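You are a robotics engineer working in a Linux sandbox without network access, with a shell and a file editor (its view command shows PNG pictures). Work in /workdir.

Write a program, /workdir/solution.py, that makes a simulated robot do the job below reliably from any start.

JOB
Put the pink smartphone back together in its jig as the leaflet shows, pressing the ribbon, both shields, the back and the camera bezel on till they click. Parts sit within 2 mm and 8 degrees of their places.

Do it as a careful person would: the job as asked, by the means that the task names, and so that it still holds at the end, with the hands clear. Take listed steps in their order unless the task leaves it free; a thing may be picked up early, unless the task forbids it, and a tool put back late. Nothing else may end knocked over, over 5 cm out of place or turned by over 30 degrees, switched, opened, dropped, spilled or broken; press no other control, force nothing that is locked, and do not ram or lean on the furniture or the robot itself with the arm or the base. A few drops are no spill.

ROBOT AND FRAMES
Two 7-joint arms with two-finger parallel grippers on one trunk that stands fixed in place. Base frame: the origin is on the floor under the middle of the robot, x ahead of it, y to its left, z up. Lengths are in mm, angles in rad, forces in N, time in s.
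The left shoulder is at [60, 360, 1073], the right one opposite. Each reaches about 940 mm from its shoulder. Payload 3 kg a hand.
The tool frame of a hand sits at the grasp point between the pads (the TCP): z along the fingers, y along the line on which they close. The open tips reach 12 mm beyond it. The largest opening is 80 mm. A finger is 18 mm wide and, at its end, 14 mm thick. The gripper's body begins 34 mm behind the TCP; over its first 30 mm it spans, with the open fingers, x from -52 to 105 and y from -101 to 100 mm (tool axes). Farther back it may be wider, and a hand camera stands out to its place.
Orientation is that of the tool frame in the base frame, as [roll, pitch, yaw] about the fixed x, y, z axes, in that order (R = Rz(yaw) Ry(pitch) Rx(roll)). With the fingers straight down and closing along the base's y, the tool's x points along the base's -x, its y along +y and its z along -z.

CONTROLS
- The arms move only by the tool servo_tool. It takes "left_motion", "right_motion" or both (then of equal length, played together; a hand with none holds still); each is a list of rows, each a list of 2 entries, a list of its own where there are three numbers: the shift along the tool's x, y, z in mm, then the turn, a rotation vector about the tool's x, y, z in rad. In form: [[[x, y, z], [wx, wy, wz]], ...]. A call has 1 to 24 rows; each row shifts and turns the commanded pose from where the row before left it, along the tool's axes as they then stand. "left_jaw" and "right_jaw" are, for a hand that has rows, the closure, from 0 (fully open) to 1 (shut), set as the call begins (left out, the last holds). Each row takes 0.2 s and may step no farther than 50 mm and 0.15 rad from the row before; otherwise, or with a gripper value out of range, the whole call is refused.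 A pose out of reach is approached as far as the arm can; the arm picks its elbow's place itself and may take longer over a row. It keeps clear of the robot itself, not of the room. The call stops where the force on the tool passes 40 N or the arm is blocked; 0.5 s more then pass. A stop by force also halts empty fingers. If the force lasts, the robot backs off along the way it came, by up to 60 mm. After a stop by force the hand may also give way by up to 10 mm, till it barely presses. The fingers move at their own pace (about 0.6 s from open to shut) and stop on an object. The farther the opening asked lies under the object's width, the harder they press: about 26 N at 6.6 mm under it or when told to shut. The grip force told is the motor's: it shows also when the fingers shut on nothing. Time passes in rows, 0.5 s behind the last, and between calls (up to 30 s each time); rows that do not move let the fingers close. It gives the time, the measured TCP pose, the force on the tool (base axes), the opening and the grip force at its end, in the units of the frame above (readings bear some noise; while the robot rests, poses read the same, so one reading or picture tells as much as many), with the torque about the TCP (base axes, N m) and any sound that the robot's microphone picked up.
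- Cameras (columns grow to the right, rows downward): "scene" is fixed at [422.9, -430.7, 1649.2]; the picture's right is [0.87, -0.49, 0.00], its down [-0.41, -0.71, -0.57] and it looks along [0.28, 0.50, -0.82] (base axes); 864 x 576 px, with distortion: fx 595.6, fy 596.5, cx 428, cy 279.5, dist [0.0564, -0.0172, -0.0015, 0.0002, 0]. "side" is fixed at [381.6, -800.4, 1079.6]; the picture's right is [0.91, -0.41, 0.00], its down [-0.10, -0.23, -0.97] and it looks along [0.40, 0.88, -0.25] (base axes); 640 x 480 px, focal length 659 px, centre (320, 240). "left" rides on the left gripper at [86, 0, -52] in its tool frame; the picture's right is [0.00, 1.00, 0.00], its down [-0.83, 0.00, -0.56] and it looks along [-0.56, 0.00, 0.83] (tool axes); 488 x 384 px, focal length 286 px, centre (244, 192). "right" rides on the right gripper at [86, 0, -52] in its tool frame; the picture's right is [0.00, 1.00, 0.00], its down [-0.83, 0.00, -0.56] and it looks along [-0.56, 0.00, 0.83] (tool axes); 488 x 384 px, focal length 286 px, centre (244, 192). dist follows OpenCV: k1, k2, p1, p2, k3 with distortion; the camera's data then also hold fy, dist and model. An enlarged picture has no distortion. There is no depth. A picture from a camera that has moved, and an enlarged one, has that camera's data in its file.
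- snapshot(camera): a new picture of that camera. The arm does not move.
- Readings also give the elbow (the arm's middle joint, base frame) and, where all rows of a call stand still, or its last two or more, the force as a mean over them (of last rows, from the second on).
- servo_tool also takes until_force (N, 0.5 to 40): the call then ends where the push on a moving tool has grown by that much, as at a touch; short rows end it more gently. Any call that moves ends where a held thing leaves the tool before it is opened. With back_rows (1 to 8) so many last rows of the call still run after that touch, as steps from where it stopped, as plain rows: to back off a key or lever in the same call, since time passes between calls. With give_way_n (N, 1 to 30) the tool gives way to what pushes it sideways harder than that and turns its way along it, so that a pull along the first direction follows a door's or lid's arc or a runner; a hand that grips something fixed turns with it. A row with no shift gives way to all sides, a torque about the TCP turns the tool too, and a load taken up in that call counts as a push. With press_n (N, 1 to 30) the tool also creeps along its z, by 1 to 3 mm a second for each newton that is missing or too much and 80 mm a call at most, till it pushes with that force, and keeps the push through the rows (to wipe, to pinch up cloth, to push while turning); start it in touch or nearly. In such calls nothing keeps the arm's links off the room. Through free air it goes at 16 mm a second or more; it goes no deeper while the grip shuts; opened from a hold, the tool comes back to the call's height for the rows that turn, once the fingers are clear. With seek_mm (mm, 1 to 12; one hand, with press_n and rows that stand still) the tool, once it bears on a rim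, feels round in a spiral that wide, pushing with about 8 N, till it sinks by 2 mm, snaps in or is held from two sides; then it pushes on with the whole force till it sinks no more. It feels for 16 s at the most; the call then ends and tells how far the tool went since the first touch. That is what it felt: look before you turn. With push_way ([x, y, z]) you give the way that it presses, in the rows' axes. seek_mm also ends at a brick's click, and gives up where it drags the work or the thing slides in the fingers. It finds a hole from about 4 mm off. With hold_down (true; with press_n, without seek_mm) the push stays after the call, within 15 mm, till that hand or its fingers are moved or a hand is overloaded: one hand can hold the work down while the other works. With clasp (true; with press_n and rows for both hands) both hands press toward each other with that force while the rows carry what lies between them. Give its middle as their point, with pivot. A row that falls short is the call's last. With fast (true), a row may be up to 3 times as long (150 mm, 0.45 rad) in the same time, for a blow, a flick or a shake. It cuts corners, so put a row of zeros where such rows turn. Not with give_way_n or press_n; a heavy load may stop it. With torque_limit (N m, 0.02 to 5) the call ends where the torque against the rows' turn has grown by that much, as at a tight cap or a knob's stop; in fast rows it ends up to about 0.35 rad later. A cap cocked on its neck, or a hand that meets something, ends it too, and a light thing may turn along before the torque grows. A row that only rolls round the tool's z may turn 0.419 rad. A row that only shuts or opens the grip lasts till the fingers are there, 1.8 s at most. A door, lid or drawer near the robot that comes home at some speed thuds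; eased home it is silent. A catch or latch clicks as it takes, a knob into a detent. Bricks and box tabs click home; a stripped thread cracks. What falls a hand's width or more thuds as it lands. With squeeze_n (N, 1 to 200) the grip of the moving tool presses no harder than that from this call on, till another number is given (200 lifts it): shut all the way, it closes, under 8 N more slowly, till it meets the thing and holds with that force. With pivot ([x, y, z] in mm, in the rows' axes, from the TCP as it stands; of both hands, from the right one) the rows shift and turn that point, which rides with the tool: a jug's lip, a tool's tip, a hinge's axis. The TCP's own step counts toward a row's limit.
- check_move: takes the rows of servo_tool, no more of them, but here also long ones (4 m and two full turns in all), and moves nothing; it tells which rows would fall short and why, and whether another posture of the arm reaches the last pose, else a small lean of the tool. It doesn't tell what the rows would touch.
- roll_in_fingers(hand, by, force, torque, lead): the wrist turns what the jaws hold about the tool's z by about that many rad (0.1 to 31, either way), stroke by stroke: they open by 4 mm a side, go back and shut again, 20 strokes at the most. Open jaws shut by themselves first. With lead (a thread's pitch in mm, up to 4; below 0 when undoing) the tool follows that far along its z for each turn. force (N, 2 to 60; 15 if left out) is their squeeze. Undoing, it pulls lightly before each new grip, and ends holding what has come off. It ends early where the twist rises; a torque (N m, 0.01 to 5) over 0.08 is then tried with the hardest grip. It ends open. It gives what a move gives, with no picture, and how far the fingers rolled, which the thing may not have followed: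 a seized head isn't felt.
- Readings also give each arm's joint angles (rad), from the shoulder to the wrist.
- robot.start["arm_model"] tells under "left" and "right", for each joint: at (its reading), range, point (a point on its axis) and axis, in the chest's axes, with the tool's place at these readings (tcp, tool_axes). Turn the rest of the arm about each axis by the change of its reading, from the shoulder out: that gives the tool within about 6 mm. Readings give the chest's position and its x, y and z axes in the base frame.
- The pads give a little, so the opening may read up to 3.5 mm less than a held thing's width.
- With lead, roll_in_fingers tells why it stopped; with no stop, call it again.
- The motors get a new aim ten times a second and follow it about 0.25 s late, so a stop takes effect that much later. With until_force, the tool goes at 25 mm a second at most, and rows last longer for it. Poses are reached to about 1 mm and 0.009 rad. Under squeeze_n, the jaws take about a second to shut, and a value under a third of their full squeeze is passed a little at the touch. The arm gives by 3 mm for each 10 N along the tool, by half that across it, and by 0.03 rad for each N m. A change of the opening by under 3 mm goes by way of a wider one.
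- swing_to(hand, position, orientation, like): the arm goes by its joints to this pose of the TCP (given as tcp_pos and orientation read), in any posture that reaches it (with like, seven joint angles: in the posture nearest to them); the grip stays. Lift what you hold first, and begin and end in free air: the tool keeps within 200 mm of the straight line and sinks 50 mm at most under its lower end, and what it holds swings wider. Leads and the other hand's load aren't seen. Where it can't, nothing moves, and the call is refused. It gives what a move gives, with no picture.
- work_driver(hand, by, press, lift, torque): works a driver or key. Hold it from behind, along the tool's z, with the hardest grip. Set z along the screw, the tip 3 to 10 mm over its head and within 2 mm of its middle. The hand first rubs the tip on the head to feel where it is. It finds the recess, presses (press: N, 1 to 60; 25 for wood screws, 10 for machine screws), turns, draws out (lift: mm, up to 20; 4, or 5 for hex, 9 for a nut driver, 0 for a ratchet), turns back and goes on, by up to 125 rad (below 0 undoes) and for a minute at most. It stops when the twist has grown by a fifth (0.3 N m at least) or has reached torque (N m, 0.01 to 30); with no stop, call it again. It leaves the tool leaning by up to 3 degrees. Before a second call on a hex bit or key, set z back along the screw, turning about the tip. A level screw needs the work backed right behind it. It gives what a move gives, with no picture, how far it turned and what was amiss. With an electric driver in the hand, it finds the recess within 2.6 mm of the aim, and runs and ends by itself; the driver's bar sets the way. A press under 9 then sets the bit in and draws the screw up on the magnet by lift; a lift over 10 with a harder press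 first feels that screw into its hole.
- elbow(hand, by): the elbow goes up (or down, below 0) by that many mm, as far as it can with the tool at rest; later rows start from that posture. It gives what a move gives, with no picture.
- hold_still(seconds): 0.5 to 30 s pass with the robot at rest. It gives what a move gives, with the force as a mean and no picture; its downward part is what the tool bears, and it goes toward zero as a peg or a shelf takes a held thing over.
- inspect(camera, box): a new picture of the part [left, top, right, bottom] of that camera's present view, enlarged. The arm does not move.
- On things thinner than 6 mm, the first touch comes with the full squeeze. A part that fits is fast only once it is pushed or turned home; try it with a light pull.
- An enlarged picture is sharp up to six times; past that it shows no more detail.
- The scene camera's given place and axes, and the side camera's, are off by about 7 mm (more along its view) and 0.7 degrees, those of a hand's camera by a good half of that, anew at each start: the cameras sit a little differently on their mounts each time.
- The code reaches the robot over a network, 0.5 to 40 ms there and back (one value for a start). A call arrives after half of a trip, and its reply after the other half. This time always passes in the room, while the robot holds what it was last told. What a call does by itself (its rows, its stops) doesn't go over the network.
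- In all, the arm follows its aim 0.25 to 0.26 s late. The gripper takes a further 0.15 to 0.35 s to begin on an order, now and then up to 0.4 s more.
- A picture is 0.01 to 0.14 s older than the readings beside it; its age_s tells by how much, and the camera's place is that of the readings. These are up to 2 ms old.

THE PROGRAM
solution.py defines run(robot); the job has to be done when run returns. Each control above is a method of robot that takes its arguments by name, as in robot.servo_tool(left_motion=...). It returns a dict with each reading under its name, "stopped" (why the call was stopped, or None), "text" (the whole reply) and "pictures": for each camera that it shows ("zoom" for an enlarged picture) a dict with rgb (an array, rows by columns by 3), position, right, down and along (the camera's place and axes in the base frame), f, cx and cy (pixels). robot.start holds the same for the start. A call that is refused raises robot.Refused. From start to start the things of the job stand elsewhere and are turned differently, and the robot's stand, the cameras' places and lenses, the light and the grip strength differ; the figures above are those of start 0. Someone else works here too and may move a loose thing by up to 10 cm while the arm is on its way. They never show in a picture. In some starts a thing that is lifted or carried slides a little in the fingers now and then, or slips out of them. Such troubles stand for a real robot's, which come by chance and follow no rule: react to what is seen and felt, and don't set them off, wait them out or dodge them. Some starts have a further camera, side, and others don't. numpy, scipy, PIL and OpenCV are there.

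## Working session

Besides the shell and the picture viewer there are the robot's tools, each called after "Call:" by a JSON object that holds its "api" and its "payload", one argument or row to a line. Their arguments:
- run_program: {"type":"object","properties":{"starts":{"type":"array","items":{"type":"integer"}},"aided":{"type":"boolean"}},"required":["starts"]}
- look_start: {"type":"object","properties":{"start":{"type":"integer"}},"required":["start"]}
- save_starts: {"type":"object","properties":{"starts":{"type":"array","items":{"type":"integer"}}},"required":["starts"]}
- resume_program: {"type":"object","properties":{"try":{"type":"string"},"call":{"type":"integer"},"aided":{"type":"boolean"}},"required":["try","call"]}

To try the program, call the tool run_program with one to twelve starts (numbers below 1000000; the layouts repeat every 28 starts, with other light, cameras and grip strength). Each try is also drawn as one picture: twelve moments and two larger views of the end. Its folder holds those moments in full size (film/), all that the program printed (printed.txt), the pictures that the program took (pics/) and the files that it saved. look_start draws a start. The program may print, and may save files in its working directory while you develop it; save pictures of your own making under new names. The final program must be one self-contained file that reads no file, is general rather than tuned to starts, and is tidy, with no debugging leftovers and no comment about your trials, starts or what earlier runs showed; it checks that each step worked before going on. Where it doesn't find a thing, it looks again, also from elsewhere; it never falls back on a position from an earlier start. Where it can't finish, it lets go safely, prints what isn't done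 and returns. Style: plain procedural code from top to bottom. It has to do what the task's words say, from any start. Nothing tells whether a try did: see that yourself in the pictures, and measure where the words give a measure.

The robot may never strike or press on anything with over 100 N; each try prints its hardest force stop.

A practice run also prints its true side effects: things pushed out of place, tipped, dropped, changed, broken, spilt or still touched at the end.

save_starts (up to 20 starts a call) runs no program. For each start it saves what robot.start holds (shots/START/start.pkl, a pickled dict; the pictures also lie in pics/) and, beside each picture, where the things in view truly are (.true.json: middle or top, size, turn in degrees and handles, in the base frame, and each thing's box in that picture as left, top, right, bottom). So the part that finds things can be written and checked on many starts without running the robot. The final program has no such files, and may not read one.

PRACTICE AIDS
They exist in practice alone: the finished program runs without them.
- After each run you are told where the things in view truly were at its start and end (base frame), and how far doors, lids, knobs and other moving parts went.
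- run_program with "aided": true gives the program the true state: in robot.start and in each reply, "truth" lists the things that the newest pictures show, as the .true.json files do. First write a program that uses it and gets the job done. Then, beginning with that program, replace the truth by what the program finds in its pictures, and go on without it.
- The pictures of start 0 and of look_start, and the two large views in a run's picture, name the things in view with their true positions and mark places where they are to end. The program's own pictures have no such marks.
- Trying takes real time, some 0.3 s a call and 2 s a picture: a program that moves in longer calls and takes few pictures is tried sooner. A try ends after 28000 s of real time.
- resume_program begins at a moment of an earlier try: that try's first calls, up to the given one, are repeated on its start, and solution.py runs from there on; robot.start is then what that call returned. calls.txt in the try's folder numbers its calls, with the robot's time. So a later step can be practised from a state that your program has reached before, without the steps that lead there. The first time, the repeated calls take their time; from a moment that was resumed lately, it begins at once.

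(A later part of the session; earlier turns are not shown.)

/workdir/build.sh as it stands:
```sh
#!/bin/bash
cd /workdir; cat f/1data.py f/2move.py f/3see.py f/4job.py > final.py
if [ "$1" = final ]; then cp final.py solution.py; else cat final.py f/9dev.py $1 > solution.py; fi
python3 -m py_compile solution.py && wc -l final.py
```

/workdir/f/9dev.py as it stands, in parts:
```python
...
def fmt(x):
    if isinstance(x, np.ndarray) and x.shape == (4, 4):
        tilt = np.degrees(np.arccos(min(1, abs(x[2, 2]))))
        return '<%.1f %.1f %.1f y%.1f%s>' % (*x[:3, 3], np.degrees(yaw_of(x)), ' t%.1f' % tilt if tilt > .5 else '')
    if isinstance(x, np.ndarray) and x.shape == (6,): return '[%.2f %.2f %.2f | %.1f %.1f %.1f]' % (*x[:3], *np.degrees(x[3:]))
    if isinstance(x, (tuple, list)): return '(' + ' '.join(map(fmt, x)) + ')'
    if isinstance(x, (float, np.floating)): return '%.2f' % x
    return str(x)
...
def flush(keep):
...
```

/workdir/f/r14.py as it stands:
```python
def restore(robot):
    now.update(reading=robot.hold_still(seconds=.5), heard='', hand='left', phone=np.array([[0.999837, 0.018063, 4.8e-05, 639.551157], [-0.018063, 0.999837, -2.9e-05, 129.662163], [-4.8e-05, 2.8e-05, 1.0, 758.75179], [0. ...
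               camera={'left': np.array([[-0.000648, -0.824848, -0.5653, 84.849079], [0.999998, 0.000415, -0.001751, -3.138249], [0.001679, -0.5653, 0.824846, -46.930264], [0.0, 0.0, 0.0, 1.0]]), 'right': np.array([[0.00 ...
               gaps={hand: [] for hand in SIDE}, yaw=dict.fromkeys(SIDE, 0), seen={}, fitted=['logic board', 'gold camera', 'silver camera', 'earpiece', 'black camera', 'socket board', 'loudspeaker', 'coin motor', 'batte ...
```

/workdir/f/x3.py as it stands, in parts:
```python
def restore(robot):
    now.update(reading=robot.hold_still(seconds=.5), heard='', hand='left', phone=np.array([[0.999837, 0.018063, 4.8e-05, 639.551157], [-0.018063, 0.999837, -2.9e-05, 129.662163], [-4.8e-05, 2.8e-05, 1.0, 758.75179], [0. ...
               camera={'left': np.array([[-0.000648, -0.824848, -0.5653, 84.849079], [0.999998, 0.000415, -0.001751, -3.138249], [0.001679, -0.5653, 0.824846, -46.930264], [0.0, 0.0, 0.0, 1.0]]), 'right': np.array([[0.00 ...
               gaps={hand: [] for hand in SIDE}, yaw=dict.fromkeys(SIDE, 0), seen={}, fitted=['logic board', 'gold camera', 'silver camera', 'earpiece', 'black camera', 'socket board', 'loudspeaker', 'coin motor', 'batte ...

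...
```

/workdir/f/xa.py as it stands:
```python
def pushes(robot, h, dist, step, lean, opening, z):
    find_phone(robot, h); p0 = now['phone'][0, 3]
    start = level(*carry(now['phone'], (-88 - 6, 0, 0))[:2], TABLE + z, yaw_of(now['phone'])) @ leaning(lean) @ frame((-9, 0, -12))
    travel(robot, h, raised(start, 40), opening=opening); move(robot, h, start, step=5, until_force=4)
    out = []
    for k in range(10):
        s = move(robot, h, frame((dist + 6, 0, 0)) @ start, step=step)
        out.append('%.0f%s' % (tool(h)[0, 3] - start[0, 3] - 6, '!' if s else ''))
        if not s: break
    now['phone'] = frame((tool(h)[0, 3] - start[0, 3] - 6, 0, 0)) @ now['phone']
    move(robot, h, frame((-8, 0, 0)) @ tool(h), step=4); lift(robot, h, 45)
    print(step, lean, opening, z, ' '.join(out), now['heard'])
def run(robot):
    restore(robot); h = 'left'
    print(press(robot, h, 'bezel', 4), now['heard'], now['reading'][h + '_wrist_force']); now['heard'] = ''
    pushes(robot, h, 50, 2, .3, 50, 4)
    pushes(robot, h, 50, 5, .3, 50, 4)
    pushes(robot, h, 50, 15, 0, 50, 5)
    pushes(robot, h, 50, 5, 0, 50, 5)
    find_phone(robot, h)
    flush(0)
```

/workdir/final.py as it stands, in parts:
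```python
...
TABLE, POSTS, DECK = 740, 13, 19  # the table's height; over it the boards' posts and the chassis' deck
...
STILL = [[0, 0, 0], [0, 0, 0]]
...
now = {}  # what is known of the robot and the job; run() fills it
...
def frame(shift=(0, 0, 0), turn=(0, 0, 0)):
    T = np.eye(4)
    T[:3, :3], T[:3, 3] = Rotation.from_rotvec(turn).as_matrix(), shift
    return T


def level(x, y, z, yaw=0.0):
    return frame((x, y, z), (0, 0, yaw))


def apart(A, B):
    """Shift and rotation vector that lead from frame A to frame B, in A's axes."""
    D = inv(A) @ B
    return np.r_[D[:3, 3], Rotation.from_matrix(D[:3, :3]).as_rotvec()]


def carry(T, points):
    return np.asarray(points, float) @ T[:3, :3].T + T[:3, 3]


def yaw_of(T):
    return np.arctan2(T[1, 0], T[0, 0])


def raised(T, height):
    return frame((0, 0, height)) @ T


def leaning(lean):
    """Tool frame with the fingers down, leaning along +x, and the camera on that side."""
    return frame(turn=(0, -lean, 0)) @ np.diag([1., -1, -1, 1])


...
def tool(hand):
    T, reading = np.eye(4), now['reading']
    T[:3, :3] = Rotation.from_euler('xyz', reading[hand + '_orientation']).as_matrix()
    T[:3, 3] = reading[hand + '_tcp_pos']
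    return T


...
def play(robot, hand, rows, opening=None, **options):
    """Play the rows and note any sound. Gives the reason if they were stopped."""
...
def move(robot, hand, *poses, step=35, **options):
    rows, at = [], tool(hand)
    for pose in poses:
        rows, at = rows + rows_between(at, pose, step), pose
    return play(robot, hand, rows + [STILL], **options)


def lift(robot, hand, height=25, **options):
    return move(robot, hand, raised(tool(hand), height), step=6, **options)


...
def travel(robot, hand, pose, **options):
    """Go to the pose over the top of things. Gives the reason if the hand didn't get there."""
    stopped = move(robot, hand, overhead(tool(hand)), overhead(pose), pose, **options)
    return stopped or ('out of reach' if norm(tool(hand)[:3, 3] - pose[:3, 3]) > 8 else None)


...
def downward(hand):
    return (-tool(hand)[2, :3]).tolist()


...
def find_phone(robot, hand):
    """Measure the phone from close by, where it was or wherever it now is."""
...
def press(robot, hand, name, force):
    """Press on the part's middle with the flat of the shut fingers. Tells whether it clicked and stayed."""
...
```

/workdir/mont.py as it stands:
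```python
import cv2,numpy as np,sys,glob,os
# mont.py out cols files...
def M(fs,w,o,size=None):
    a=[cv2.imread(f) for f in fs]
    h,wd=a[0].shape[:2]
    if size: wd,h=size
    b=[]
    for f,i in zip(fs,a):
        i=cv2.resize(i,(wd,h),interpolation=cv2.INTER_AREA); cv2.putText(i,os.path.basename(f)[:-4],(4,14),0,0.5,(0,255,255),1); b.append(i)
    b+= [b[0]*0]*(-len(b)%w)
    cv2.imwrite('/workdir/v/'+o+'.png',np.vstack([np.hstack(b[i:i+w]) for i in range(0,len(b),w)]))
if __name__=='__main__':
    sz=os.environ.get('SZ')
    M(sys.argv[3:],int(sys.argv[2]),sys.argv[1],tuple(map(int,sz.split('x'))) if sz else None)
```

Call:
{"api": "resume_program", "payload": {
  "try": "036_start14",
  "call": 663
}}

```text
start 14: the program ran to its end; ended at 954 s after 49 calls; force stops 13, the hardest at 40 N; side effects: pr jig was pushed out of place; picture: runs/039_start14/film.png
truly, at the start (base frame, mm): blue logic board middle [885.0, 458.0, 754.0], turned -88.0 degrees; green socket board middle [887.0, 394.0, 754.0], turned -88.0 degrees; loudspeaker module middle [889.0, 340.0, 755.0], turned -88.0 degrees; large silver camera middle [823.0, 462.0, 756.0], turned -88.0 degrees; gold wide camera middle [825.0, 404.0, 756.0], turned -88.0 degrees; silver flat battery middle [745.0, -8.0, 755.0], turned -80.0 degrees; orange ribbon strip middle [744.0, -85.0, 753.0], turned -80.0 degrees; steel upper shield middle [652.0, -24.0, 755.0], turned -80.0 degrees; black lower shield middle [621.0, -94.0, 755.0], turned -80.0 degrees; pink back shell middle [724.0, -174.0, 756.0], turned -80.0 degrees; camera bezel middle [770.0, 344.0, 754.0], turned -88.0 degrees; teal sorting board middle [701.0, -95.0, 748.0], turned -80.0 degrees
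truly, at the end (base frame, mm): pink back shell middle [836.0, 126.0, 761.0], turned -92.0 degrees; camera bezel middle [887.0, 145.0, 764.0], turned -92.0 degrees; pink phone chassis middle [836.0, 126.0, 757.0], turned -92.0 degrees; aluminium phone jig middle [836.0, 126.0, 749.0], turned -92.0 degrees; smartphone leaflet middle [1080.0, 210.0, 873.0], turned -92.0 degrees; teal sorting board middle [701.0, -95.0, 748.0], turned -80.0 degrees; white sorting board middle [825.0, 404.0, 746.0], turned -88.0 degrees
True snap [-0.2, -0.7, -0.6]
5 0 50 5 1! 8! 19! 28! 33! 37! 42! 44! 48 
15 0 50 5 50 
2 0.3 0 4 3! 13! 22! 32! 40! 47 
2 0.3 50 4 50
```

```bash
cd /workdir && python3 - <<'EOF'
s=open('f/xa.py').read()
a=s.index("    pushes(robot, h, 50, 5, 0, 50, 5)"); b=s.index("    find_phone(robot, h)\n    flush")
s=s[:a]+"""    pushes(robot, h, 50, 2, .3, 50, 4)
    pushes(robot, h, 50, 5, .3, 50, 4)
    pushes(robot, h, 50, 15, 0, 50, 5)
    pushes(robot, h, 50, 5, 0, 50, 5)
"""+s[b:]
open('f/xa.py','w').write(s)
EOF
cat f/r14.py f/xa.py > f/x3.py; ./build.sh f/x3.py
```

```text
917 final.py
```

Call:
{"api": "resume_program", "payload": {
  "try": "036_start14",
  "call": 663
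}}

```text
start 14: the program ran to its end; ended at 943 s after 45 calls; force stops 10, the hardest at 40 N; side effects: pr jig was pushed out of place; picture: runs/040_start14/film.png
truly, at the start (base frame, mm): blue logic board middle [885.0, 458.0, 754.0], turned -88.0 degrees; green socket board middle [887.0, 394.0, 754.0], turned -88.0 degrees; loudspeaker module middle [889.0, 340.0, 755.0], turned -88.0 degrees; large silver camera middle [823.0, 462.0, 756.0], turned -88.0 degrees; gold wide camera middle [825.0, 404.0, 756.0], turned -88.0 degrees; silver flat battery middle [745.0, -8.0, 755.0], turned -80.0 degrees; orange ribbon strip middle [744.0, -85.0, 753.0], turned -80.0 degrees; steel upper shield middle [652.0, -24.0, 755.0], turned -80.0 degrees; black lower shield middle [621.0, -94.0, 755.0], turned -80.0 degrees; pink back shell middle [724.0, -174.0, 756.0], turned -80.0 degrees; camera bezel middle [770.0, 344.0, 754.0], turned -88.0 degrees; teal sorting board middle [701.0, -95.0, 748.0], turned -80.0 degrees
truly, at the end (base frame, mm): pink back shell middle [834.0, 127.0, 761.0], turned -92.0 degrees; camera bezel middle [885.0, 146.0, 764.0], turned -92.0 degrees; pink phone chassis middle [834.0, 127.0, 757.0], turned -92.0 degrees; aluminium phone jig middle [834.0, 127.0, 749.0], turned -92.0 degrees; smartphone leaflet middle [1080.0, 210.0, 873.0], turned -92.0 degrees; teal sorting board middle [701.0, -95.0, 748.0], turned -80.0 degrees; white sorting board middle [825.0, 404.0, 746.0], turned -88.0 degrees
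True snap [0.5, 0.4, 0.3]
2 0.3 50 4 -2! 48! 48 
5 0.3 50 4 35! 45! 50 
15 0 50 5 1! 44! 49 
5 0 50 5 17! 37! 48! 48
```

```bash
cd /workdir && for r in 031 032 033 034 035; do echo "== $r"; cut -c1-420 runs/${r}_start14/printed.txt | head -14; sed -n '/^def run(robot):/h;//!H;$!d;x;p' runs/${r}_start14/solution.py | tail -n +5 | cut -c1-170 | head -16; done; grep "!" runs/040_start14/log.txt | cut -c1-220 | head -5
```

```text
== 031
pull -2.3/0.5:4,0 -6.3/0.4:4,1 -10.1/0.0:4,1 -14.0/-0.2:4,2 -16.8/-0.2:4,1 -21.3/-0.5:4,1
pushgrip 1.7/-0.7:-4,0 7.3/-0.6:-3,0 11.1/-0.5:-3,0 14.8/-0.5:-4,0 18.6/-0.3:-4,0 22.5/0.4:-3,0
push 16 0.00 1.7/0.0:0,-0 4.8/-0.2:-0,0 8.4/0.2:0,0 11.3/0.2:-2,0 13.0/0.4:-5,2 16.0/0.5:-5,1 19.2/-0.6:-4,1 21.9/-0.5:-5,1 24.2/-0.2:-5,1
push 20 0.00 3.2/-0.7:0,-0 6.0/0.1:-0,0 9.5/0.1:0,0 10.7/0.2:-3,1 14.9/0.9:-5,2 17.0/1.2:-5,2 19.9/1.3:-6,3 22.9/0.7:-5,2 26.4/1.2:-5,2
push 22 0.25 2.1/0.0:-0,0 5.1/-0.8:0,0 8.6/0.3:-2,-0 11.1/0.4:-4,0 14.1/0.6:-4,0 17.8/-0.8:-3,0 20.0/-0.2:-4,-0 22.5/-0.3:-4,0 26.0/0.2:-4,0
    park(robot, 'right'); park(robot, 'left'); h = 'left'
    spot_phone(robot, h); calibrate(robot, h)
    def steps_(tag, n, d):
        out = []; P = tool(h)
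        for k in range(n):
            r = play(robot, h, [[(P[:3, :3].T @ [d, 0, 0]).tolist(), [0, 0, 0]], STILL, STILL])
            out.append('%.1f/%.1f:%.0f,%.0f' % (*(tool(h)[[0, 2], 3] - P[[0, 2], 3]), *np.array(now['reading'][h + '_mean force'])[[0, 2]]))
            if r: out.append(r[:60]); break
        print(tag, ' '.join(out))
    hold = level(-15, 0, 9) @ leaning(.35)
    travel(robot, h, raised(now['phone'] @ hold, 25), opening=80); move(robot, h, now['phone'] @ hold, step=5, until_force=5)
    play(robot, h, [STILL] * 7, opening=0, squeeze_n=12)
    steps_('pull', 6, -4); move(robot, h, frame((-106, 0, 0)) @ tool(h), step=8); steps_('pushgrip', 6, 4)
    now['phone'] = tool(h) @ inv(hold); let_go(robot, h, 80)
    for z, lean, op in ((16, 0, 50), (20, 0, 50), (22, .25, 0)):
        find_phone(robot, h)
== 032
16 0 50 20 None [134.37  -2.17   0.  ] [-4.5, -0.3, 1.6]
<756.3 128.8 759.0 y0.2>
16 0 50 None None [133.14  -0.13  -2.1 ] [-3.4, -1.0, 2.1]
<746.5 130.1 759.0 y0.9>
Traceback (most recent call last):
  File "solution.py", line 991, in run
    find_phone(robot, h)
    ~~~~~~~~~~^^^^^^^^^^
  File "solution.py", line 938, in g
    try: r = fn(*a, **k)
== 033
pull None [-121.9   -0.9    0.1] [7.0, -0.1, 5.2]
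  slip [4.00 -0.23 -0.98 | -0.0 0.5 -0.1]
16 0 50 20 stopped in row 10 (left hand): the force on the tool passed its limit at 40 N (the reading [40.01 -0.47 -1.  ] [1.0, -0.6, 0.4]
<676.6 128.1 758.9 y-0.4>
pull None [-32.9   0.2  -0.2] [6.2, -1.3, 5.1]
  slip [0.01 -0.09 -0.75 | 0.0 0.5 -0.1]
16 0 50 None stopped in row 6 (left hand): the force on the tool passed its limit at 40 N (the readings [17.73  2.71  2.3 ] [-0.8, -0.9, 0.9]
<652.1 128.7 758.9 y-0.7>
pull None [-10.4   0.4   0.2] [5.0, -1.2, 3.7]
  slip [0.11 0.01 -0.82 | 0.0 0.3 -0.1]
22 0.25 0 20 stopped in row 8 (left hand): the force on the tool passed its limit at 40 N (the readings [24.7  -0.72  3.6 ] [0.4, 0.4, -0.3]
<652.1 129.1 758.9 y-0.8>
pull None [-9.4 -0.5  0.1] [6.5, 0.3, 5.7]
  slip [1.29 -0.08 -0.94 | 0.0 0.5 0.0]
    park(robot, 'right'); park(robot, 'left'); h = 'left'
    spot_phone(robot, h); calibrate(robot, h)
    hold = level(-15, 0, 9) @ leaning(.35)
    def pull():
        find_phone(robot, h); travel(robot, h, raised(now['phone'] @ hold, 25), opening=80); move(robot, h, now['phone'] @ hold, step=5, until_force=5)
        play(robot, h, [STILL] * 7, opening=0, squeeze_n=12); P = tool(h)
        r = move(robot, h, frame((640 - now['phone'][0, 3], 0, 0)) @ tool(h), step=8, press_n=5, push_way=downward(h))
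        print('pull', r, tool(h)[:3, 3] - P[:3, 3], now['reading'][h + '_wrist_force'])
        now['phone'] = tool(h) @ inv(hold); let_go(robot, h, 80); b = now['phone']; find_phone(robot, h); print('  slip', fmt(apart(b, now['phone'])))
    pull()
    now['last'][h] = level(750, 275, 0); now['survey'][h] = survey(robot, h, 750, 290, True)
    fit(robot, h, 'logic board')
    for z, lean, op, uf in ((16, 0, 50, 20), (16, 0, 50, None), (22, .25, 0, 20), (22, .25, 0, None)):
        find_phone(robot, h)
        start = level(*carry(now['phone'], (-88 - 9 - 10, 0, 0))[:2], TABLE + z, yaw_of(now['phone'])) @ leaning(lean)
        travel(robot, h, raised(start, 40), opening=op); move(robot, h, start, step=5, until_force=4)
== 034
640  [-123.3   -0.3   -0.5] [2.8, 0.8, 6.2] [3.42 0.01 -0.85 | -0.0 0.0 0.1]
765 stopped in row 3 (left hand): the force on the tool passed its limit a [ 8.3 -0.3 -0.3] [-0.1, 0.0, 3.2] [-1.69 -0.73 -0.79 | -0.0 0.0 0.1]
640  [-9.2  1.3 -0.1] [4.1, 0.8, 6.2] [-0.79 -0.04 -1.01 | -0.0 0.0 -0.0]
765  [118.7  -0.7  -0.4] [-8.7, 1.2, 7.7] [-1.36 0.00 -0.50 | -0.0 0.0 -0.2]
640  [-120.3   -0.1    0. ] [4.5, -0.5, 6.3] [2.15 0.08 -1.00 | -0.0 0.0 -0.2]
765 stopped in row 2 (left hand): the force on the tool passed its limit a [ 1.3 -0.5 -0.1] [0.3, 0.6, -0.1] [-1.27 -0.19 -0.66 | 0.0 0.0 -0.3]
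640  [-2.6 -0.1  0.3] [5.0, 2.3, 5.7] [0.38 -0.19 -0.90 | 0.0 0.0 -0.2]
765 stopped in row 3 (left hand): the force on the tool passed its limit a [ 4.4 -1.4  0. ] [-0.5, 0.9, 1.4] [0.27 -0.06 -0.64 | 0.0 0.0 -0.3]
[-0.18 -0.03 -0.08 | 0.3 0.3 -0.0] [0.36 -0.02 0.06 | -0.3 -0.1 0.0]
    park(robot, 'right'); park(robot, 'left'); h = 'left'
    spot_phone(robot, h); calibrate(robot, h)
    hold = level(-15, 0, 9) @ leaning(.35)
    def pull(x, step=8):
        find_phone(robot, h); travel(robot, h, raised(now['phone'] @ hold, 25), opening=80); move(robot, h, now['phone'] @ hold, step=5, until_force=5)
        play(robot, h, [STILL] * 7, opening=0, squeeze_n=16); P = tool(h)
        play(robot, h, [STILL] * 4, press_n=6, push_way=downward(h))
        r = move(robot, h, frame((x - now['phone'][0, 3], 0, 0)) @ tool(h), step=step, press_n=6, push_way=downward(h))
        t = '%s %s %s' % ((r or '')[:70], tool(h)[:3, 3] - P[:3, 3], now['reading'][h + '_wrist_force'])
        now['phone'] = level(*(tool(h) @ inv(hold))[:3, 3]); let_go(robot, h, 80); b = now['phone']; find_phone(robot, h); print(x, t, fmt(apart(b, now['phone'])))
    pull(640)
    now['last'][h] = level(750, 275, 0); now['survey'][h] = survey(robot, h, 750, 290, True)
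    fit(robot, h, 'logic board'); fit(robot, h, 'socket board')
    for x in (765, 640, 765, 640, 765, 640, 765): pull(x)
    print(fmt(inspect_place(robot, h, 'logic board')), fmt(inspect_place(robot, h, 'socket board')))
    flush(0)
== 035
[0.20 -0.01 -0.02 | -0.1 0.2 0.2] [0.34 -0.11 0.06 | 0.0 -0.3 0.0]
push 0.5 2:-0 2:-1 4:0 5:1 6:1 7:-0 8:0 8:-0 9:0 10:-2 11:-3 12:-4 13:-5 14:-6 14:-4 16:-3 16:-5 18:-5 20:-5 20:-2 22:-4 22:-4 24:-4 24:-4 25:-4 26:-5 28:-2 29:-4 29:-4 30:-5
push 1.5 4:-0 7:-1 9:-6 11:-4 15:-2 18:-5 21:-0 STOP 22:-4 24:-4 29:-4 32:-4 34:-6 37:-5 40:-4 44:-3 46:-4 50:-7 53:-5 56:-2 60:-4
push 0.5 2:-0 4:1 4:-1 5:0 5:-4 5:-4 7:-5 9:-4 9:-4 10:-5 12:-4 12:-4 14:-2 14:-4 16:-5 16:-5 17:-4 17:-4 19:-2 21:-4 21:-5 22:-6 23:-5 25:-4 26:-4
               gaps={hand: [] for hand in SIDE}, survey={}, last={}, fitted=['logic board', 'socket board'], emptied=[])
    print(fmt(inspect_place(robot, h, 'logic board')), fmt(inspect_place(robot, h, 'socket board')))
    def steps_(tag, n, d, still):
        out = []; P = tool(h)
        for k in range(n):
            r = play(robot, h, [[(P[:3, :3].T @ [d, 0, 0]).tolist(), [0, 0, 0]]] * 2 + [STILL] * still)
            out.append('%.0f:%.0f' % (tool(h)[0, 3] - P[0, 3], now['reading'][h + '_wrist_force'][0]))
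            if r: out.append('STOP')
        print(tag, ' '.join(out))
    for d, n in ((.5, 30), (1.5, 20), (.5, 25)):
        find_phone(robot, h)
        start = level(*carry(now['phone'], (-88 - 9 - 6, 0, 0))[:2], TABLE + 17, yaw_of(now['phone'])) @ leaning(0)
        travel(robot, h, raised(start, 40), opening=50); move(robot, h, start, step=5, until_force=4)
        steps_('push %.1f' % d, n, d, 0)
        now['phone'] = frame((tool(h)[0, 3] - start[0, 3] - 6, 0, 0)) @ now['phone']
        move(robot, h, frame((-10, 0, 0)) @ tool(h), step=4); lift(robot, h, 45)
 867 c0 . ! snap  <689.8 149.5 777.4 y-1.0> w 0.00 F (-0.10 0.80 4.80)
 879 c0  !  stopped in row 5 (left hand): the force on the tool passed its limit at 40 N (the readings <538.3 131.9 754.6 y-0.6 t17.3> w 49.90 F (-0.20 -0.60 -0.40)
 885 c0  !  stopped in row 3 (left hand): the force on the tool passed its limit at 40 N (the readings <587.6 129.0 754.5 y-0.7 t16.9> w 49.90 F (-0.80 0.20 0.40)
 898 c0  !  stopped in row 9 (left hand): the force on the tool passed its limit at 40 N (the readings <578.9 129.3 754.5 y-1.0 t16.8> w 49.60 F (-0.20 0.00 0.00)
 901 c0  !  stopped in row 11 (left hand): the force on the tool passed its limit at 40 N (the reading <622.6 128.6 754.3 y-1.0 t16.8> w 49.60 F (-2.00 0.60 2.10)
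```

```bash
cd /workdir && SZ=732x576 python3 mont.py a 2 runs/036_start14/n008__find_ph.jpg runs/036_start14/n157_bezel_find_ph.jpg
```

```text
(no output)
```

View /workdir/v/a.png

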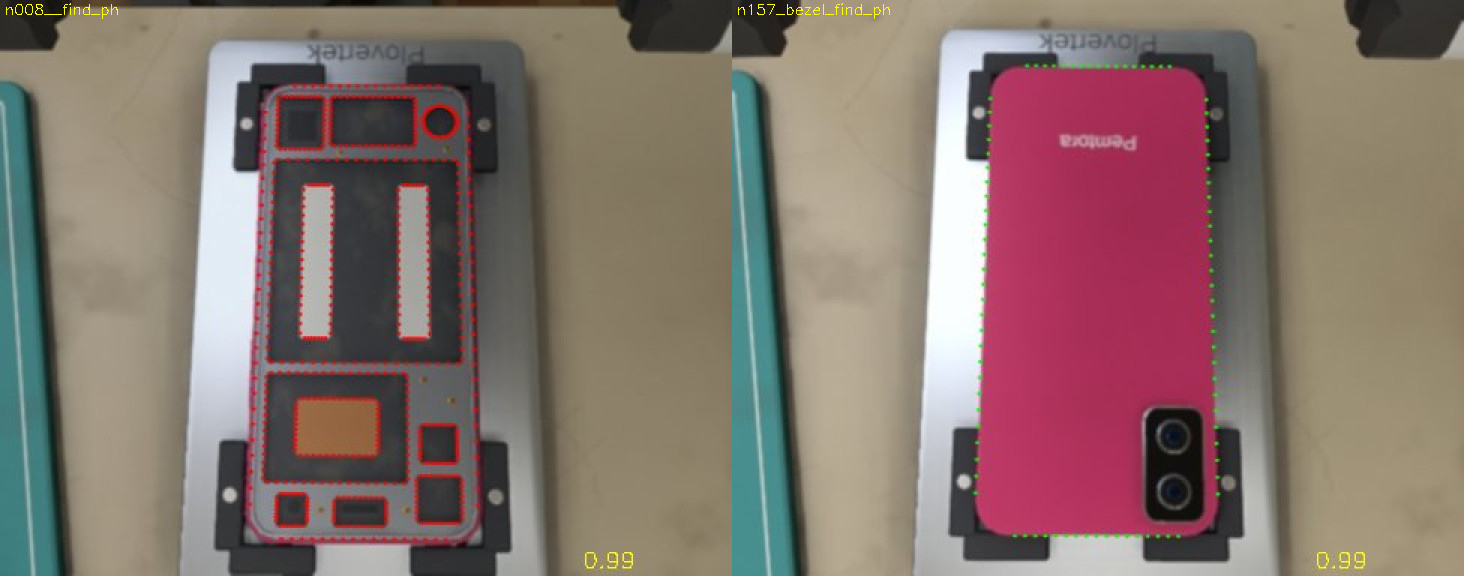

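```bash
cd /workdir && cat > f/xa.py <<'EOF'
def drag(robot, h, dist, step, lean, force):
    find_phone(robot, h); p0 = now['phone']
    start = now['phone'] @ frame((-5, 0, -10)) @ leaning(lean) @ frame((9, 0, -12))
    travel(robot, h, raised(start, 25), opening=80); move(robot, h, raised(start, 3), step=5, until_force=4)
    play(robot, h, [STILL] * 8, press_n=force, push_way=downward(h)); P = tool(h); z = P[2, 3] - start[2, 3]
    out = []
    for k in range(6):
        s = move(robot, h, frame((P[0, 3] + dist - tool(h)[0, 3], 0, 0)) @ tool(h), step=step, press_n=force, push_way=downward(h))
        out.append('%.0f%s' % (tool(h)[0, 3] - P[0, 3], '!' if s else ''))
        if not s: break
    F = now['reading'][h + '_wrist_force']
    now['phone'] = frame((tool(h)[0, 3] - P[0, 3], 0, 0)) @ now['phone']
    lift(robot, h, 45); find_phone(robot, h)
    print(step, lean, force, 'z %.1f' % z, ' '.join(out), F, fmt(apart(p0, now['phone'])), now['heard'])
def run(robot):
    restore(robot); h = 'left'
    print(press(robot, h, 'bezel', 4), now['heard'], now['reading'][h + '_wrist_force']); now['heard'] = ''
    drag(robot, h, 125, 7, .35, 15)
    drag(robot, h, -125, 7, .35, 15)
    drag(robot, h, 125, 4, .35, 20)
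    drag(robot, h, -125, 4, .35, 20)
    drag(robot, h, 125, 7, .35, 10)
    flush(0)
EOF
cat f/r14.py f/xa.py > f/x3.py; ./build.sh f/x3.py
```

```text
917 final.py
```

Call:
{"api": "resume_program", "payload": {
  "try": "036_start14",
  "call": 663
}}

```text
start 14: the program crashed; ended at 960 s after 70 calls; force stops 12, the hardest at 40 N; side effects: pr jig was pushed out of place; picture: runs/041_start14/film.png
truly, at the start (base frame, mm): blue logic board middle [885.0, 458.0, 754.0], turned -88.0 degrees; green socket board middle [887.0, 394.0, 754.0], turned -88.0 degrees; loudspeaker module middle [889.0, 340.0, 755.0], turned -88.0 degrees; large silver camera middle [823.0, 462.0, 756.0], turned -88.0 degrees; gold wide camera middle [825.0, 404.0, 756.0], turned -88.0 degrees; silver flat battery middle [745.0, -8.0, 755.0], turned -80.0 degrees; orange ribbon strip middle [744.0, -85.0, 753.0], turned -80.0 degrees; steel upper shield middle [652.0, -24.0, 755.0], turned -80.0 degrees; black lower shield middle [621.0, -94.0, 755.0], turned -80.0 degrees; pink back shell middle [724.0, -174.0, 756.0], turned -80.0 degrees; camera bezel middle [770.0, 344.0, 754.0], turned -88.0 degrees; teal sorting board middle [701.0, -95.0, 748.0], turned -80.0 degrees
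truly, at the end (base frame, mm): pink back shell middle [569.0, 128.0, 760.0], turned -92.0 degrees; camera bezel middle [620.0, 147.0, 764.0], turned -93.0 degrees; pink phone chassis middle [569.0, 128.0, 756.0], turned -92.0 degrees; aluminium phone jig middle [570.0, 128.0, 748.0], turned -92.0 degrees; teal sorting board middle [701.0, -95.0, 748.0], turned -80.0 degrees
True snap [-0.2, -0.7, -0.6]
7 0.35 15 z 5.5 1! 3! 3! 5! 9! 15! [1.4, -1.5, 2.1] [1.28 -0.23 0.00 | -0.0 -0.0 0.0] 
7 0.35 15 z 5.6 -123 [0.3, 0.3, 8.8] [-90.03 -2.57 0.03 | 0.0 0.0 -0.0] 
4 0.35 20 z 3.7 6! 17! 20! 26! 30! 33! [0.9, 0.2, 0.3] [19.25 0.69 -0.01 | 0.0 -0.0 -2.0] 
Traceback (most recent call last):
  File "solution.py", line 1035, in run
    drag(robot, h, -125, 4, .35, 20)
    ~~~~^^^^^^^^^^^^^^^^^^^^^^^^^^^^
  File "solution.py", line 1016, in drag
    find_phone(robot, h); p0 = now['phone']
    ~~~~~~~~~~^^^^^^^^^^
  File "solution.py", line 972, in g
    try: r = fn(*a, **k)
             ~~^^^^^^^^^
  File "solution.py", line 480, in find_phone
    raise RuntimeError('the phone cannot be measured')
RuntimeError: the phone cannot be measured
```

```bash
cd /workdir && cat > f/xa.py <<'EOF'
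def pushes(robot, h, dist, step, lean, z, rise, yaw=0, **opt):
    find_phone(robot, h); p0 = now['phone'][0, 3]
    start = level(*carry(now['phone'], (-88 - 9 - 6, 0, 0))[:2], TABLE + z + 12, yaw_of(now['phone']) + yaw) @ leaning(lean)
    travel(robot, h, raised(start, 40), opening=50 if yaw == 0 else 0); move(robot, h, start, step=5, until_force=4)
    out = []
    for k in range(10):
        s = move(robot, h, frame((dist + 6, 0, rise)) @ start, step=step, **opt)
        out.append('%.0f%s' % (tool(h)[0, 3] - start[0, 3] - 6, '!' if s else ''))
        if not s: break
    now['phone'] = frame((tool(h)[0, 3] - start[0, 3] - 6, 0, 0)) @ now['phone']
    move(robot, h, frame((-8, 0, 0)) @ tool(h), step=4); lift(robot, h, 45)
    print(step, lean, z, rise, opt, ' '.join(out), now['heard'])
def run(robot):
    restore(robot); h = 'left'
    print(press(robot, h, 'bezel', 4), now['heard'], now['reading'][h + '_wrist_force']); now['heard'] = ''
    pushes(robot, h, 50, 4, -.3, 6, 0)
    pushes(robot, h, 50, 4, 0, 3, 7)
    pushes(robot, h, 50, 4, 0, 5, 0, give_way_n=2)
    pushes(robot, h, 50, 4, 0, 5, 0, yaw=1.57)
    find_phone(robot, h)
    flush(0)
EOF
cat f/r14.py f/xa.py > f/x3.py; ./build.sh f/x3.py
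```

```text
917 final.py
```

Call:
{"api": "resume_program", "payload": {
  "try": "036_start14",
  "call": 663
}}

```text
start 14: the program ran to its end; ended at 953 s after 46 calls; force stops 11, the hardest at 40 N; side effects: pr jig was pushed out of place; picture: runs/042_start14/film.png
truly, at the start (base frame, mm): blue logic board middle [885.0, 458.0, 754.0], turned -88.0 degrees; green socket board middle [887.0, 394.0, 754.0], turned -88.0 degrees; loudspeaker module middle [889.0, 340.0, 755.0], turned -88.0 degrees; large silver camera middle [823.0, 462.0, 756.0], turned -88.0 degrees; gold wide camera middle [825.0, 404.0, 756.0], turned -88.0 degrees; silver flat battery middle [745.0, -8.0, 755.0], turned -80.0 degrees; orange ribbon strip middle [744.0, -85.0, 753.0], turned -80.0 degrees; steel upper shield middle [652.0, -24.0, 755.0], turned -80.0 degrees; black lower shield middle [621.0, -94.0, 755.0], turned -80.0 degrees; pink back shell middle [724.0, -174.0, 756.0], turned -80.0 degrees; camera bezel middle [770.0, 344.0, 754.0], turned -88.0 degrees; teal sorting board middle [701.0, -95.0, 748.0], turned -80.0 degrees
truly, at the end (base frame, mm): pink back shell middle [835.0, 125.0, 761.0], turned -92.0 degrees; camera bezel middle [886.0, 144.0, 764.0], turned -92.0 degrees; pink phone chassis middle [835.0, 125.0, 757.0], turned -92.0 degrees; aluminium phone jig middle [835.0, 125.0, 749.0], turned -92.0 degrees; teal sorting board middle [701.0, -95.0, 748.0], turned -80.0 degrees; smartphone leaflet middle [1080.0, 210.0, 873.0], turned -92.0 degrees; white sorting board middle [825.0, 404.0, 746.0], turned -88.0 degrees
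True snap [0.5, 0.4, 0.3]
4 -0.3 6 0 {} 48 
4 0 3 7 {} 24! 28! 42! 49 
4 0 5 0 {'give_way_n': 2} 3! 17! 18! 24! 39! 41! 45! 46! 48 
4 0 5 0 {} 48
```

```bash
cd /workdir && python3 - <<'EOF'
s=open('f/xa.py').read()
a=s.index("    pushes(robot, h, 50, 4, -.3, 6, 0)"); b=s.index("    find_phone(robot, h)\n    flush")
s=s[:a]+"""    pushes(robot, h, 70, 4, 0, 5, 0, yaw=1.57)
    pushes(robot, h, 70, 4, -.3, 6, 0)
    pushes(robot, h, 70, 4, 0, 5, 0, yaw=1.57)
"""+s[b:]
open('f/xa.py','w').write(s)
EOF
cat f/r14.py f/xa.py > f/x3.py; ./build.sh f/x3.py
```

```text
917 final.py
```

Call:
{"api": "resume_program", "payload": {
  "try": "036_start14",
  "call": 663
}}

```text
start 14: the program ran to its end; ended at 937 s after 28 calls; force stops 0; side effects: pr jig was pushed out of place; picture: runs/043_start14/film.png
truly, at the start (base frame, mm): blue logic board middle [885.0, 458.0, 754.0], turned -88.0 degrees; green socket board middle [887.0, 394.0, 754.0], turned -88.0 degrees; loudspeaker module middle [889.0, 340.0, 755.0], turned -88.0 degrees; large silver camera middle [823.0, 462.0, 756.0], turned -88.0 degrees; gold wide camera middle [825.0, 404.0, 756.0], turned -88.0 degrees; silver flat battery middle [745.0, -8.0, 755.0], turned -80.0 degrees; orange ribbon strip middle [744.0, -85.0, 753.0], turned -80.0 degrees; steel upper shield middle [652.0, -24.0, 755.0], turned -80.0 degrees; black lower shield middle [621.0, -94.0, 755.0], turned -80.0 degrees; pink back shell middle [724.0, -174.0, 756.0], turned -80.0 degrees; camera bezel middle [770.0, 344.0, 754.0], turned -88.0 degrees; teal sorting board middle [701.0, -95.0, 748.0], turned -80.0 degrees
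truly, at the end (base frame, mm): pink back shell middle [852.0, 127.0, 761.0], turned -92.0 degrees; camera bezel middle [902.0, 146.0, 764.0], turned -92.0 degrees; pink phone chassis middle [852.0, 127.0, 757.0], turned -92.0 degrees; aluminium phone jig middle [852.0, 127.0, 749.0], turned -92.0 degrees; smartphone leaflet middle [1080.0, 210.0, 873.0], turned -92.0 degrees; teal sorting board middle [701.0, -95.0, 748.0], turned -80.0 degrees; white sorting board middle [825.0, 404.0, 746.0], turned -88.0 degrees
True snap [-0.2, -0.7, -0.6]
4 0 5 0 {} 68 
4 -0.3 6 0 {} 69 
4 0 5 0 {} 68
```

```bash
cd /workdir && grep -n "== back" -A62 runs/036_start1/log.txt | cut -c1-165 | grep -v "sight_phone\|settle" | head -50; grep -c CM runs/036_start*/log.txt
```

```text
303: 656 c481  == back
304- 660 c483 ... recognise n135 (<759.8 -317.3 752.6 y-1.2> 1.00) None
305- 663 c486 ... measure n136 (<759.8 -317.2 752.4 y-1.1 t0.8> 1.00)
306- 663 c486 .. examine (<759.8 -317.2 752.4 y-1.1 t0.8> 66 1.00)
308- 672 c492 . grasp [0.32 -0.08 -0.15 | -0.0 -0.1 0.0] w 65.60 11.20 0.98
310- 677 c496 .. sight_held n139  at [-1.20 0.66 6.19 | -0.0 -0.2 -0.0] 0.95
313- 684 c504 .. sight_held n140  at [-0.06 0.18 2.34 | -0.0 -0.2 -0.1] 1.00
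315- 688 c506 . deliver True
316- 693 c510 ... measure n142 (<643.8 -18.6 760.6 y0.9 t0.9> 0.84)
317- 693 c510 .. inspect_place [0.41 -0.26 1.95 | -0.2 0.9 0.5]
318- 705 c514 .. press False
319- 710 c518 ... measure n144 (<642.6 -19.1 761.0 y0.5 t2.3> 0.81)
320- 710 c518 .. inspect_place [-0.83 -0.73 2.40 | -2.3 -0.4 0.1]
321- 722 c522 .. press False
322- 726 c526 ... measure n146 (<642.5 -19.3 761.0 y0.5 t2.4> 0.84)
323- 726 c526 .. inspect_place [-0.92 -0.94 2.41 | -2.3 -0.4 0.1]
325- 738 c531 ... !  stopped in row 5 (right hand): the force on the tool changed by as much as was asked; the  <648.1 -19.1 780.2 y0.8 t14.6> w 0.00 F (0.20 -0.10 1
326- 741 c533 .. nudge None
327- 745 c537 ... measure n148 (<643.4 -17.6 759.8 y0.8 t1.7> 0.94)
328- 745 c537 .. inspect_place [-0.02 0.72 1.14 | -1.2 1.2 0.4]
329- 757 c541 .. press False
330- 761 c545 ... measure n150 (<643.3 -18.3 759.6 y0.8 t2.4> 0.88)
331- 761 c545 .. inspect_place [-0.13 0.03 1.01 | -1.8 1.6 0.4]
333- 770 c548 ... !  stopped in row 5 (right hand): the force on the tool changed by as much as was asked; the  <649.5 -17.4 779.8 y1.1 t14.3> w 0.10 F (-0.10 0.30 0
334- 772 c550 .. nudge None
335- 777 c554 ... measure n152 (<642.6 -18.0 759.6 y0.5 t2.9> 0.92)
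336- 777 c554 .. inspect_place [-0.79 0.36 0.95 | -2.8 0.4 0.1]
338- 786 c557 ... !  stopped in row 3 (right hand): the force on the tool changed by as much as was asked; the  <648.3 -17.0 780.1 y0.6 t14.3> w 0.10 F (0.70 0.30 1.
339- 789 c559 .. nudge None
340- 793 c563 ... measure n154 (<643.4 -18.0 760.1 y0.8 t1.2> 0.90)
341- 793 c563 .. inspect_place [-0.04 0.37 1.45 | -0.6 1.0 0.4]
343- 804 c568 ... !  stopped in row 5 (right hand): the force on the tool changed by as much as was asked; the  <648.1 -17.6 780.0 y0.8 t14.6> w 0.00 F (-0.30 0.30 0
344- 807 c570 .. nudge None
345- 811 c574 ... measure n156 (<642.7 -18.2 759.9 y0.2 t4.0> 0.92)
346- 811 c574 .. inspect_place [-0.66 0.18 1.28 | -4.0 -0.2 -0.2]
348- 821 c578 ... !  stopped in row 5 (right hand): the force on the tool changed by as much as was asked; the  <648.6 -17.1 780.1 y0.5 t14.3> w 0.10 F (-0.40 0.80 0
349- 824 c580 .. nudge None
350- 824 c580 . seat False
351- 826 c582 ... recognise n157 (<644.1 -18.0 757.4 y0.4> 0.87) None
352- 829 c585 ... measure n158 (<643.7 -18.3 760.1 y0.2 t4.9> 0.92)
353- 829 c585 .. examine (<643.7 -18.3 760.1 y0.2 t4.9> 66 0.92)
354- 836 c590 . grasp [0.58 -0.09 0.57 | 0.0 0.5 -0.1] w 65.40 11.90 0.95
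356- 840 c594 .. sight_held n161  at [-1.20 -0.49 5.67 | 0.2 -0.2 0.2] 0.99
359- 843 c598 .. sight_held n162  at [0.14 0.09 2.08 | 0.2 -0.2 0.2] 0.99
361- 847 c600 . deliver True
362- 852 c604 ... measure n164 (<643.5 -21.1 759.4 y0.3 t1.0> 0.96)
363- 852 c604 .. inspect_place [0.01 0.48 0.77 | 1.0 0.1 -0.1]
364- 862 c607 ... ! snap  <643.8 -21.1 775.9 y0.0> w 0.00 F (-3.60 -2.70 10.40)
365- 864 c608 .. press True
runs/036_start0/log.txt:1
runs/036_start1/log.txt:0
runs/036_start14/log.txt:0
runs/036_start5/log.txt:7
```

```bash
cd /workdir && sed -n '296,316p;352,362p' runs/036_start1/log.txt | cut -c1-150 | grep "sight_phone"; SZ=488x384 python3 mont.py a 3 runs/036_start1/n134*.jpg runs/036_start1/n138*.jpg runs/036_start1/n139*.jpg runs/036_start1/n160*.jpg runs/036_start14/n134*.jpg runs/036_start14/n135*.jpg; grep CM runs/036_start*/log.txt | cut -c1-400 | head -3
```

```text
 654 c479 ... sight_phone n133 [0.45 0.06 -0.01 | -0.0 0.0 -0.1] 1.00
 656 c481 ... sight_phone n134 [0.04 0.22 0.01 | 0.0 -0.0 0.1] 0.85
 674 c494 .. sight_phone n138 [-0.02 2.50 -0.01 | -0.0 0.0 -0.0] 0.63
 677 c496 .. sight_phone n139 [0.00 -0.00 0.00 | -0.0 0.0 0.0] 0.00
 684 c504 .. sight_phone n140 [0.00 -0.00 0.00 | -0.0 0.0 0.0] 0.00
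 838 c592 .. sight_phone n160 [0.11 -3.19 0.00 | 0.0 -0.0 -0.0] 0.88
 840 c594 .. sight_phone n161 [0.00 0.00 0.00 | 0.0 -0.0 0.0] 0.00
 843 c598 .. sight_phone n162 [0.00 0.00 0.00 | 0.0 -0.0 0.0] 0.00
runs/036_start0/log.txt: 413 c317 .... CM left hand would fall short: row 1, 2, 3, 4 (row 1: joint 5, 6 at its end (1 is at the shoulder); short by 12.0 mm and 0.122 rad; another posture of the arm reaches the last pose) (0.21 0.70 -0.43 1.96 -1.76 -0.31 -1.37)
runs/036_start5/log.txt: 543 c409 .... CM left hand would fall short: row 1, 3, 4 (row 1: joint 5, 6 at its end (1 is at the shoulder); short by 3.0 mm and 0.017 rad; another posture of the arm reaches the last pose) (-0.01 0.62 -0.08 1.87 -2.81 -0.23 -0.37)
runs/036_start5/log.txt: 669 c477 .... CM right hand would fall short: row 1, 2 (row 1: the arm is stretched; short by 3.0 mm and 0.087 rad; another posture of the arm reaches the last pose) (0.97 0.94 -0.55 1.62 0.48 0.32 -2.87)
```

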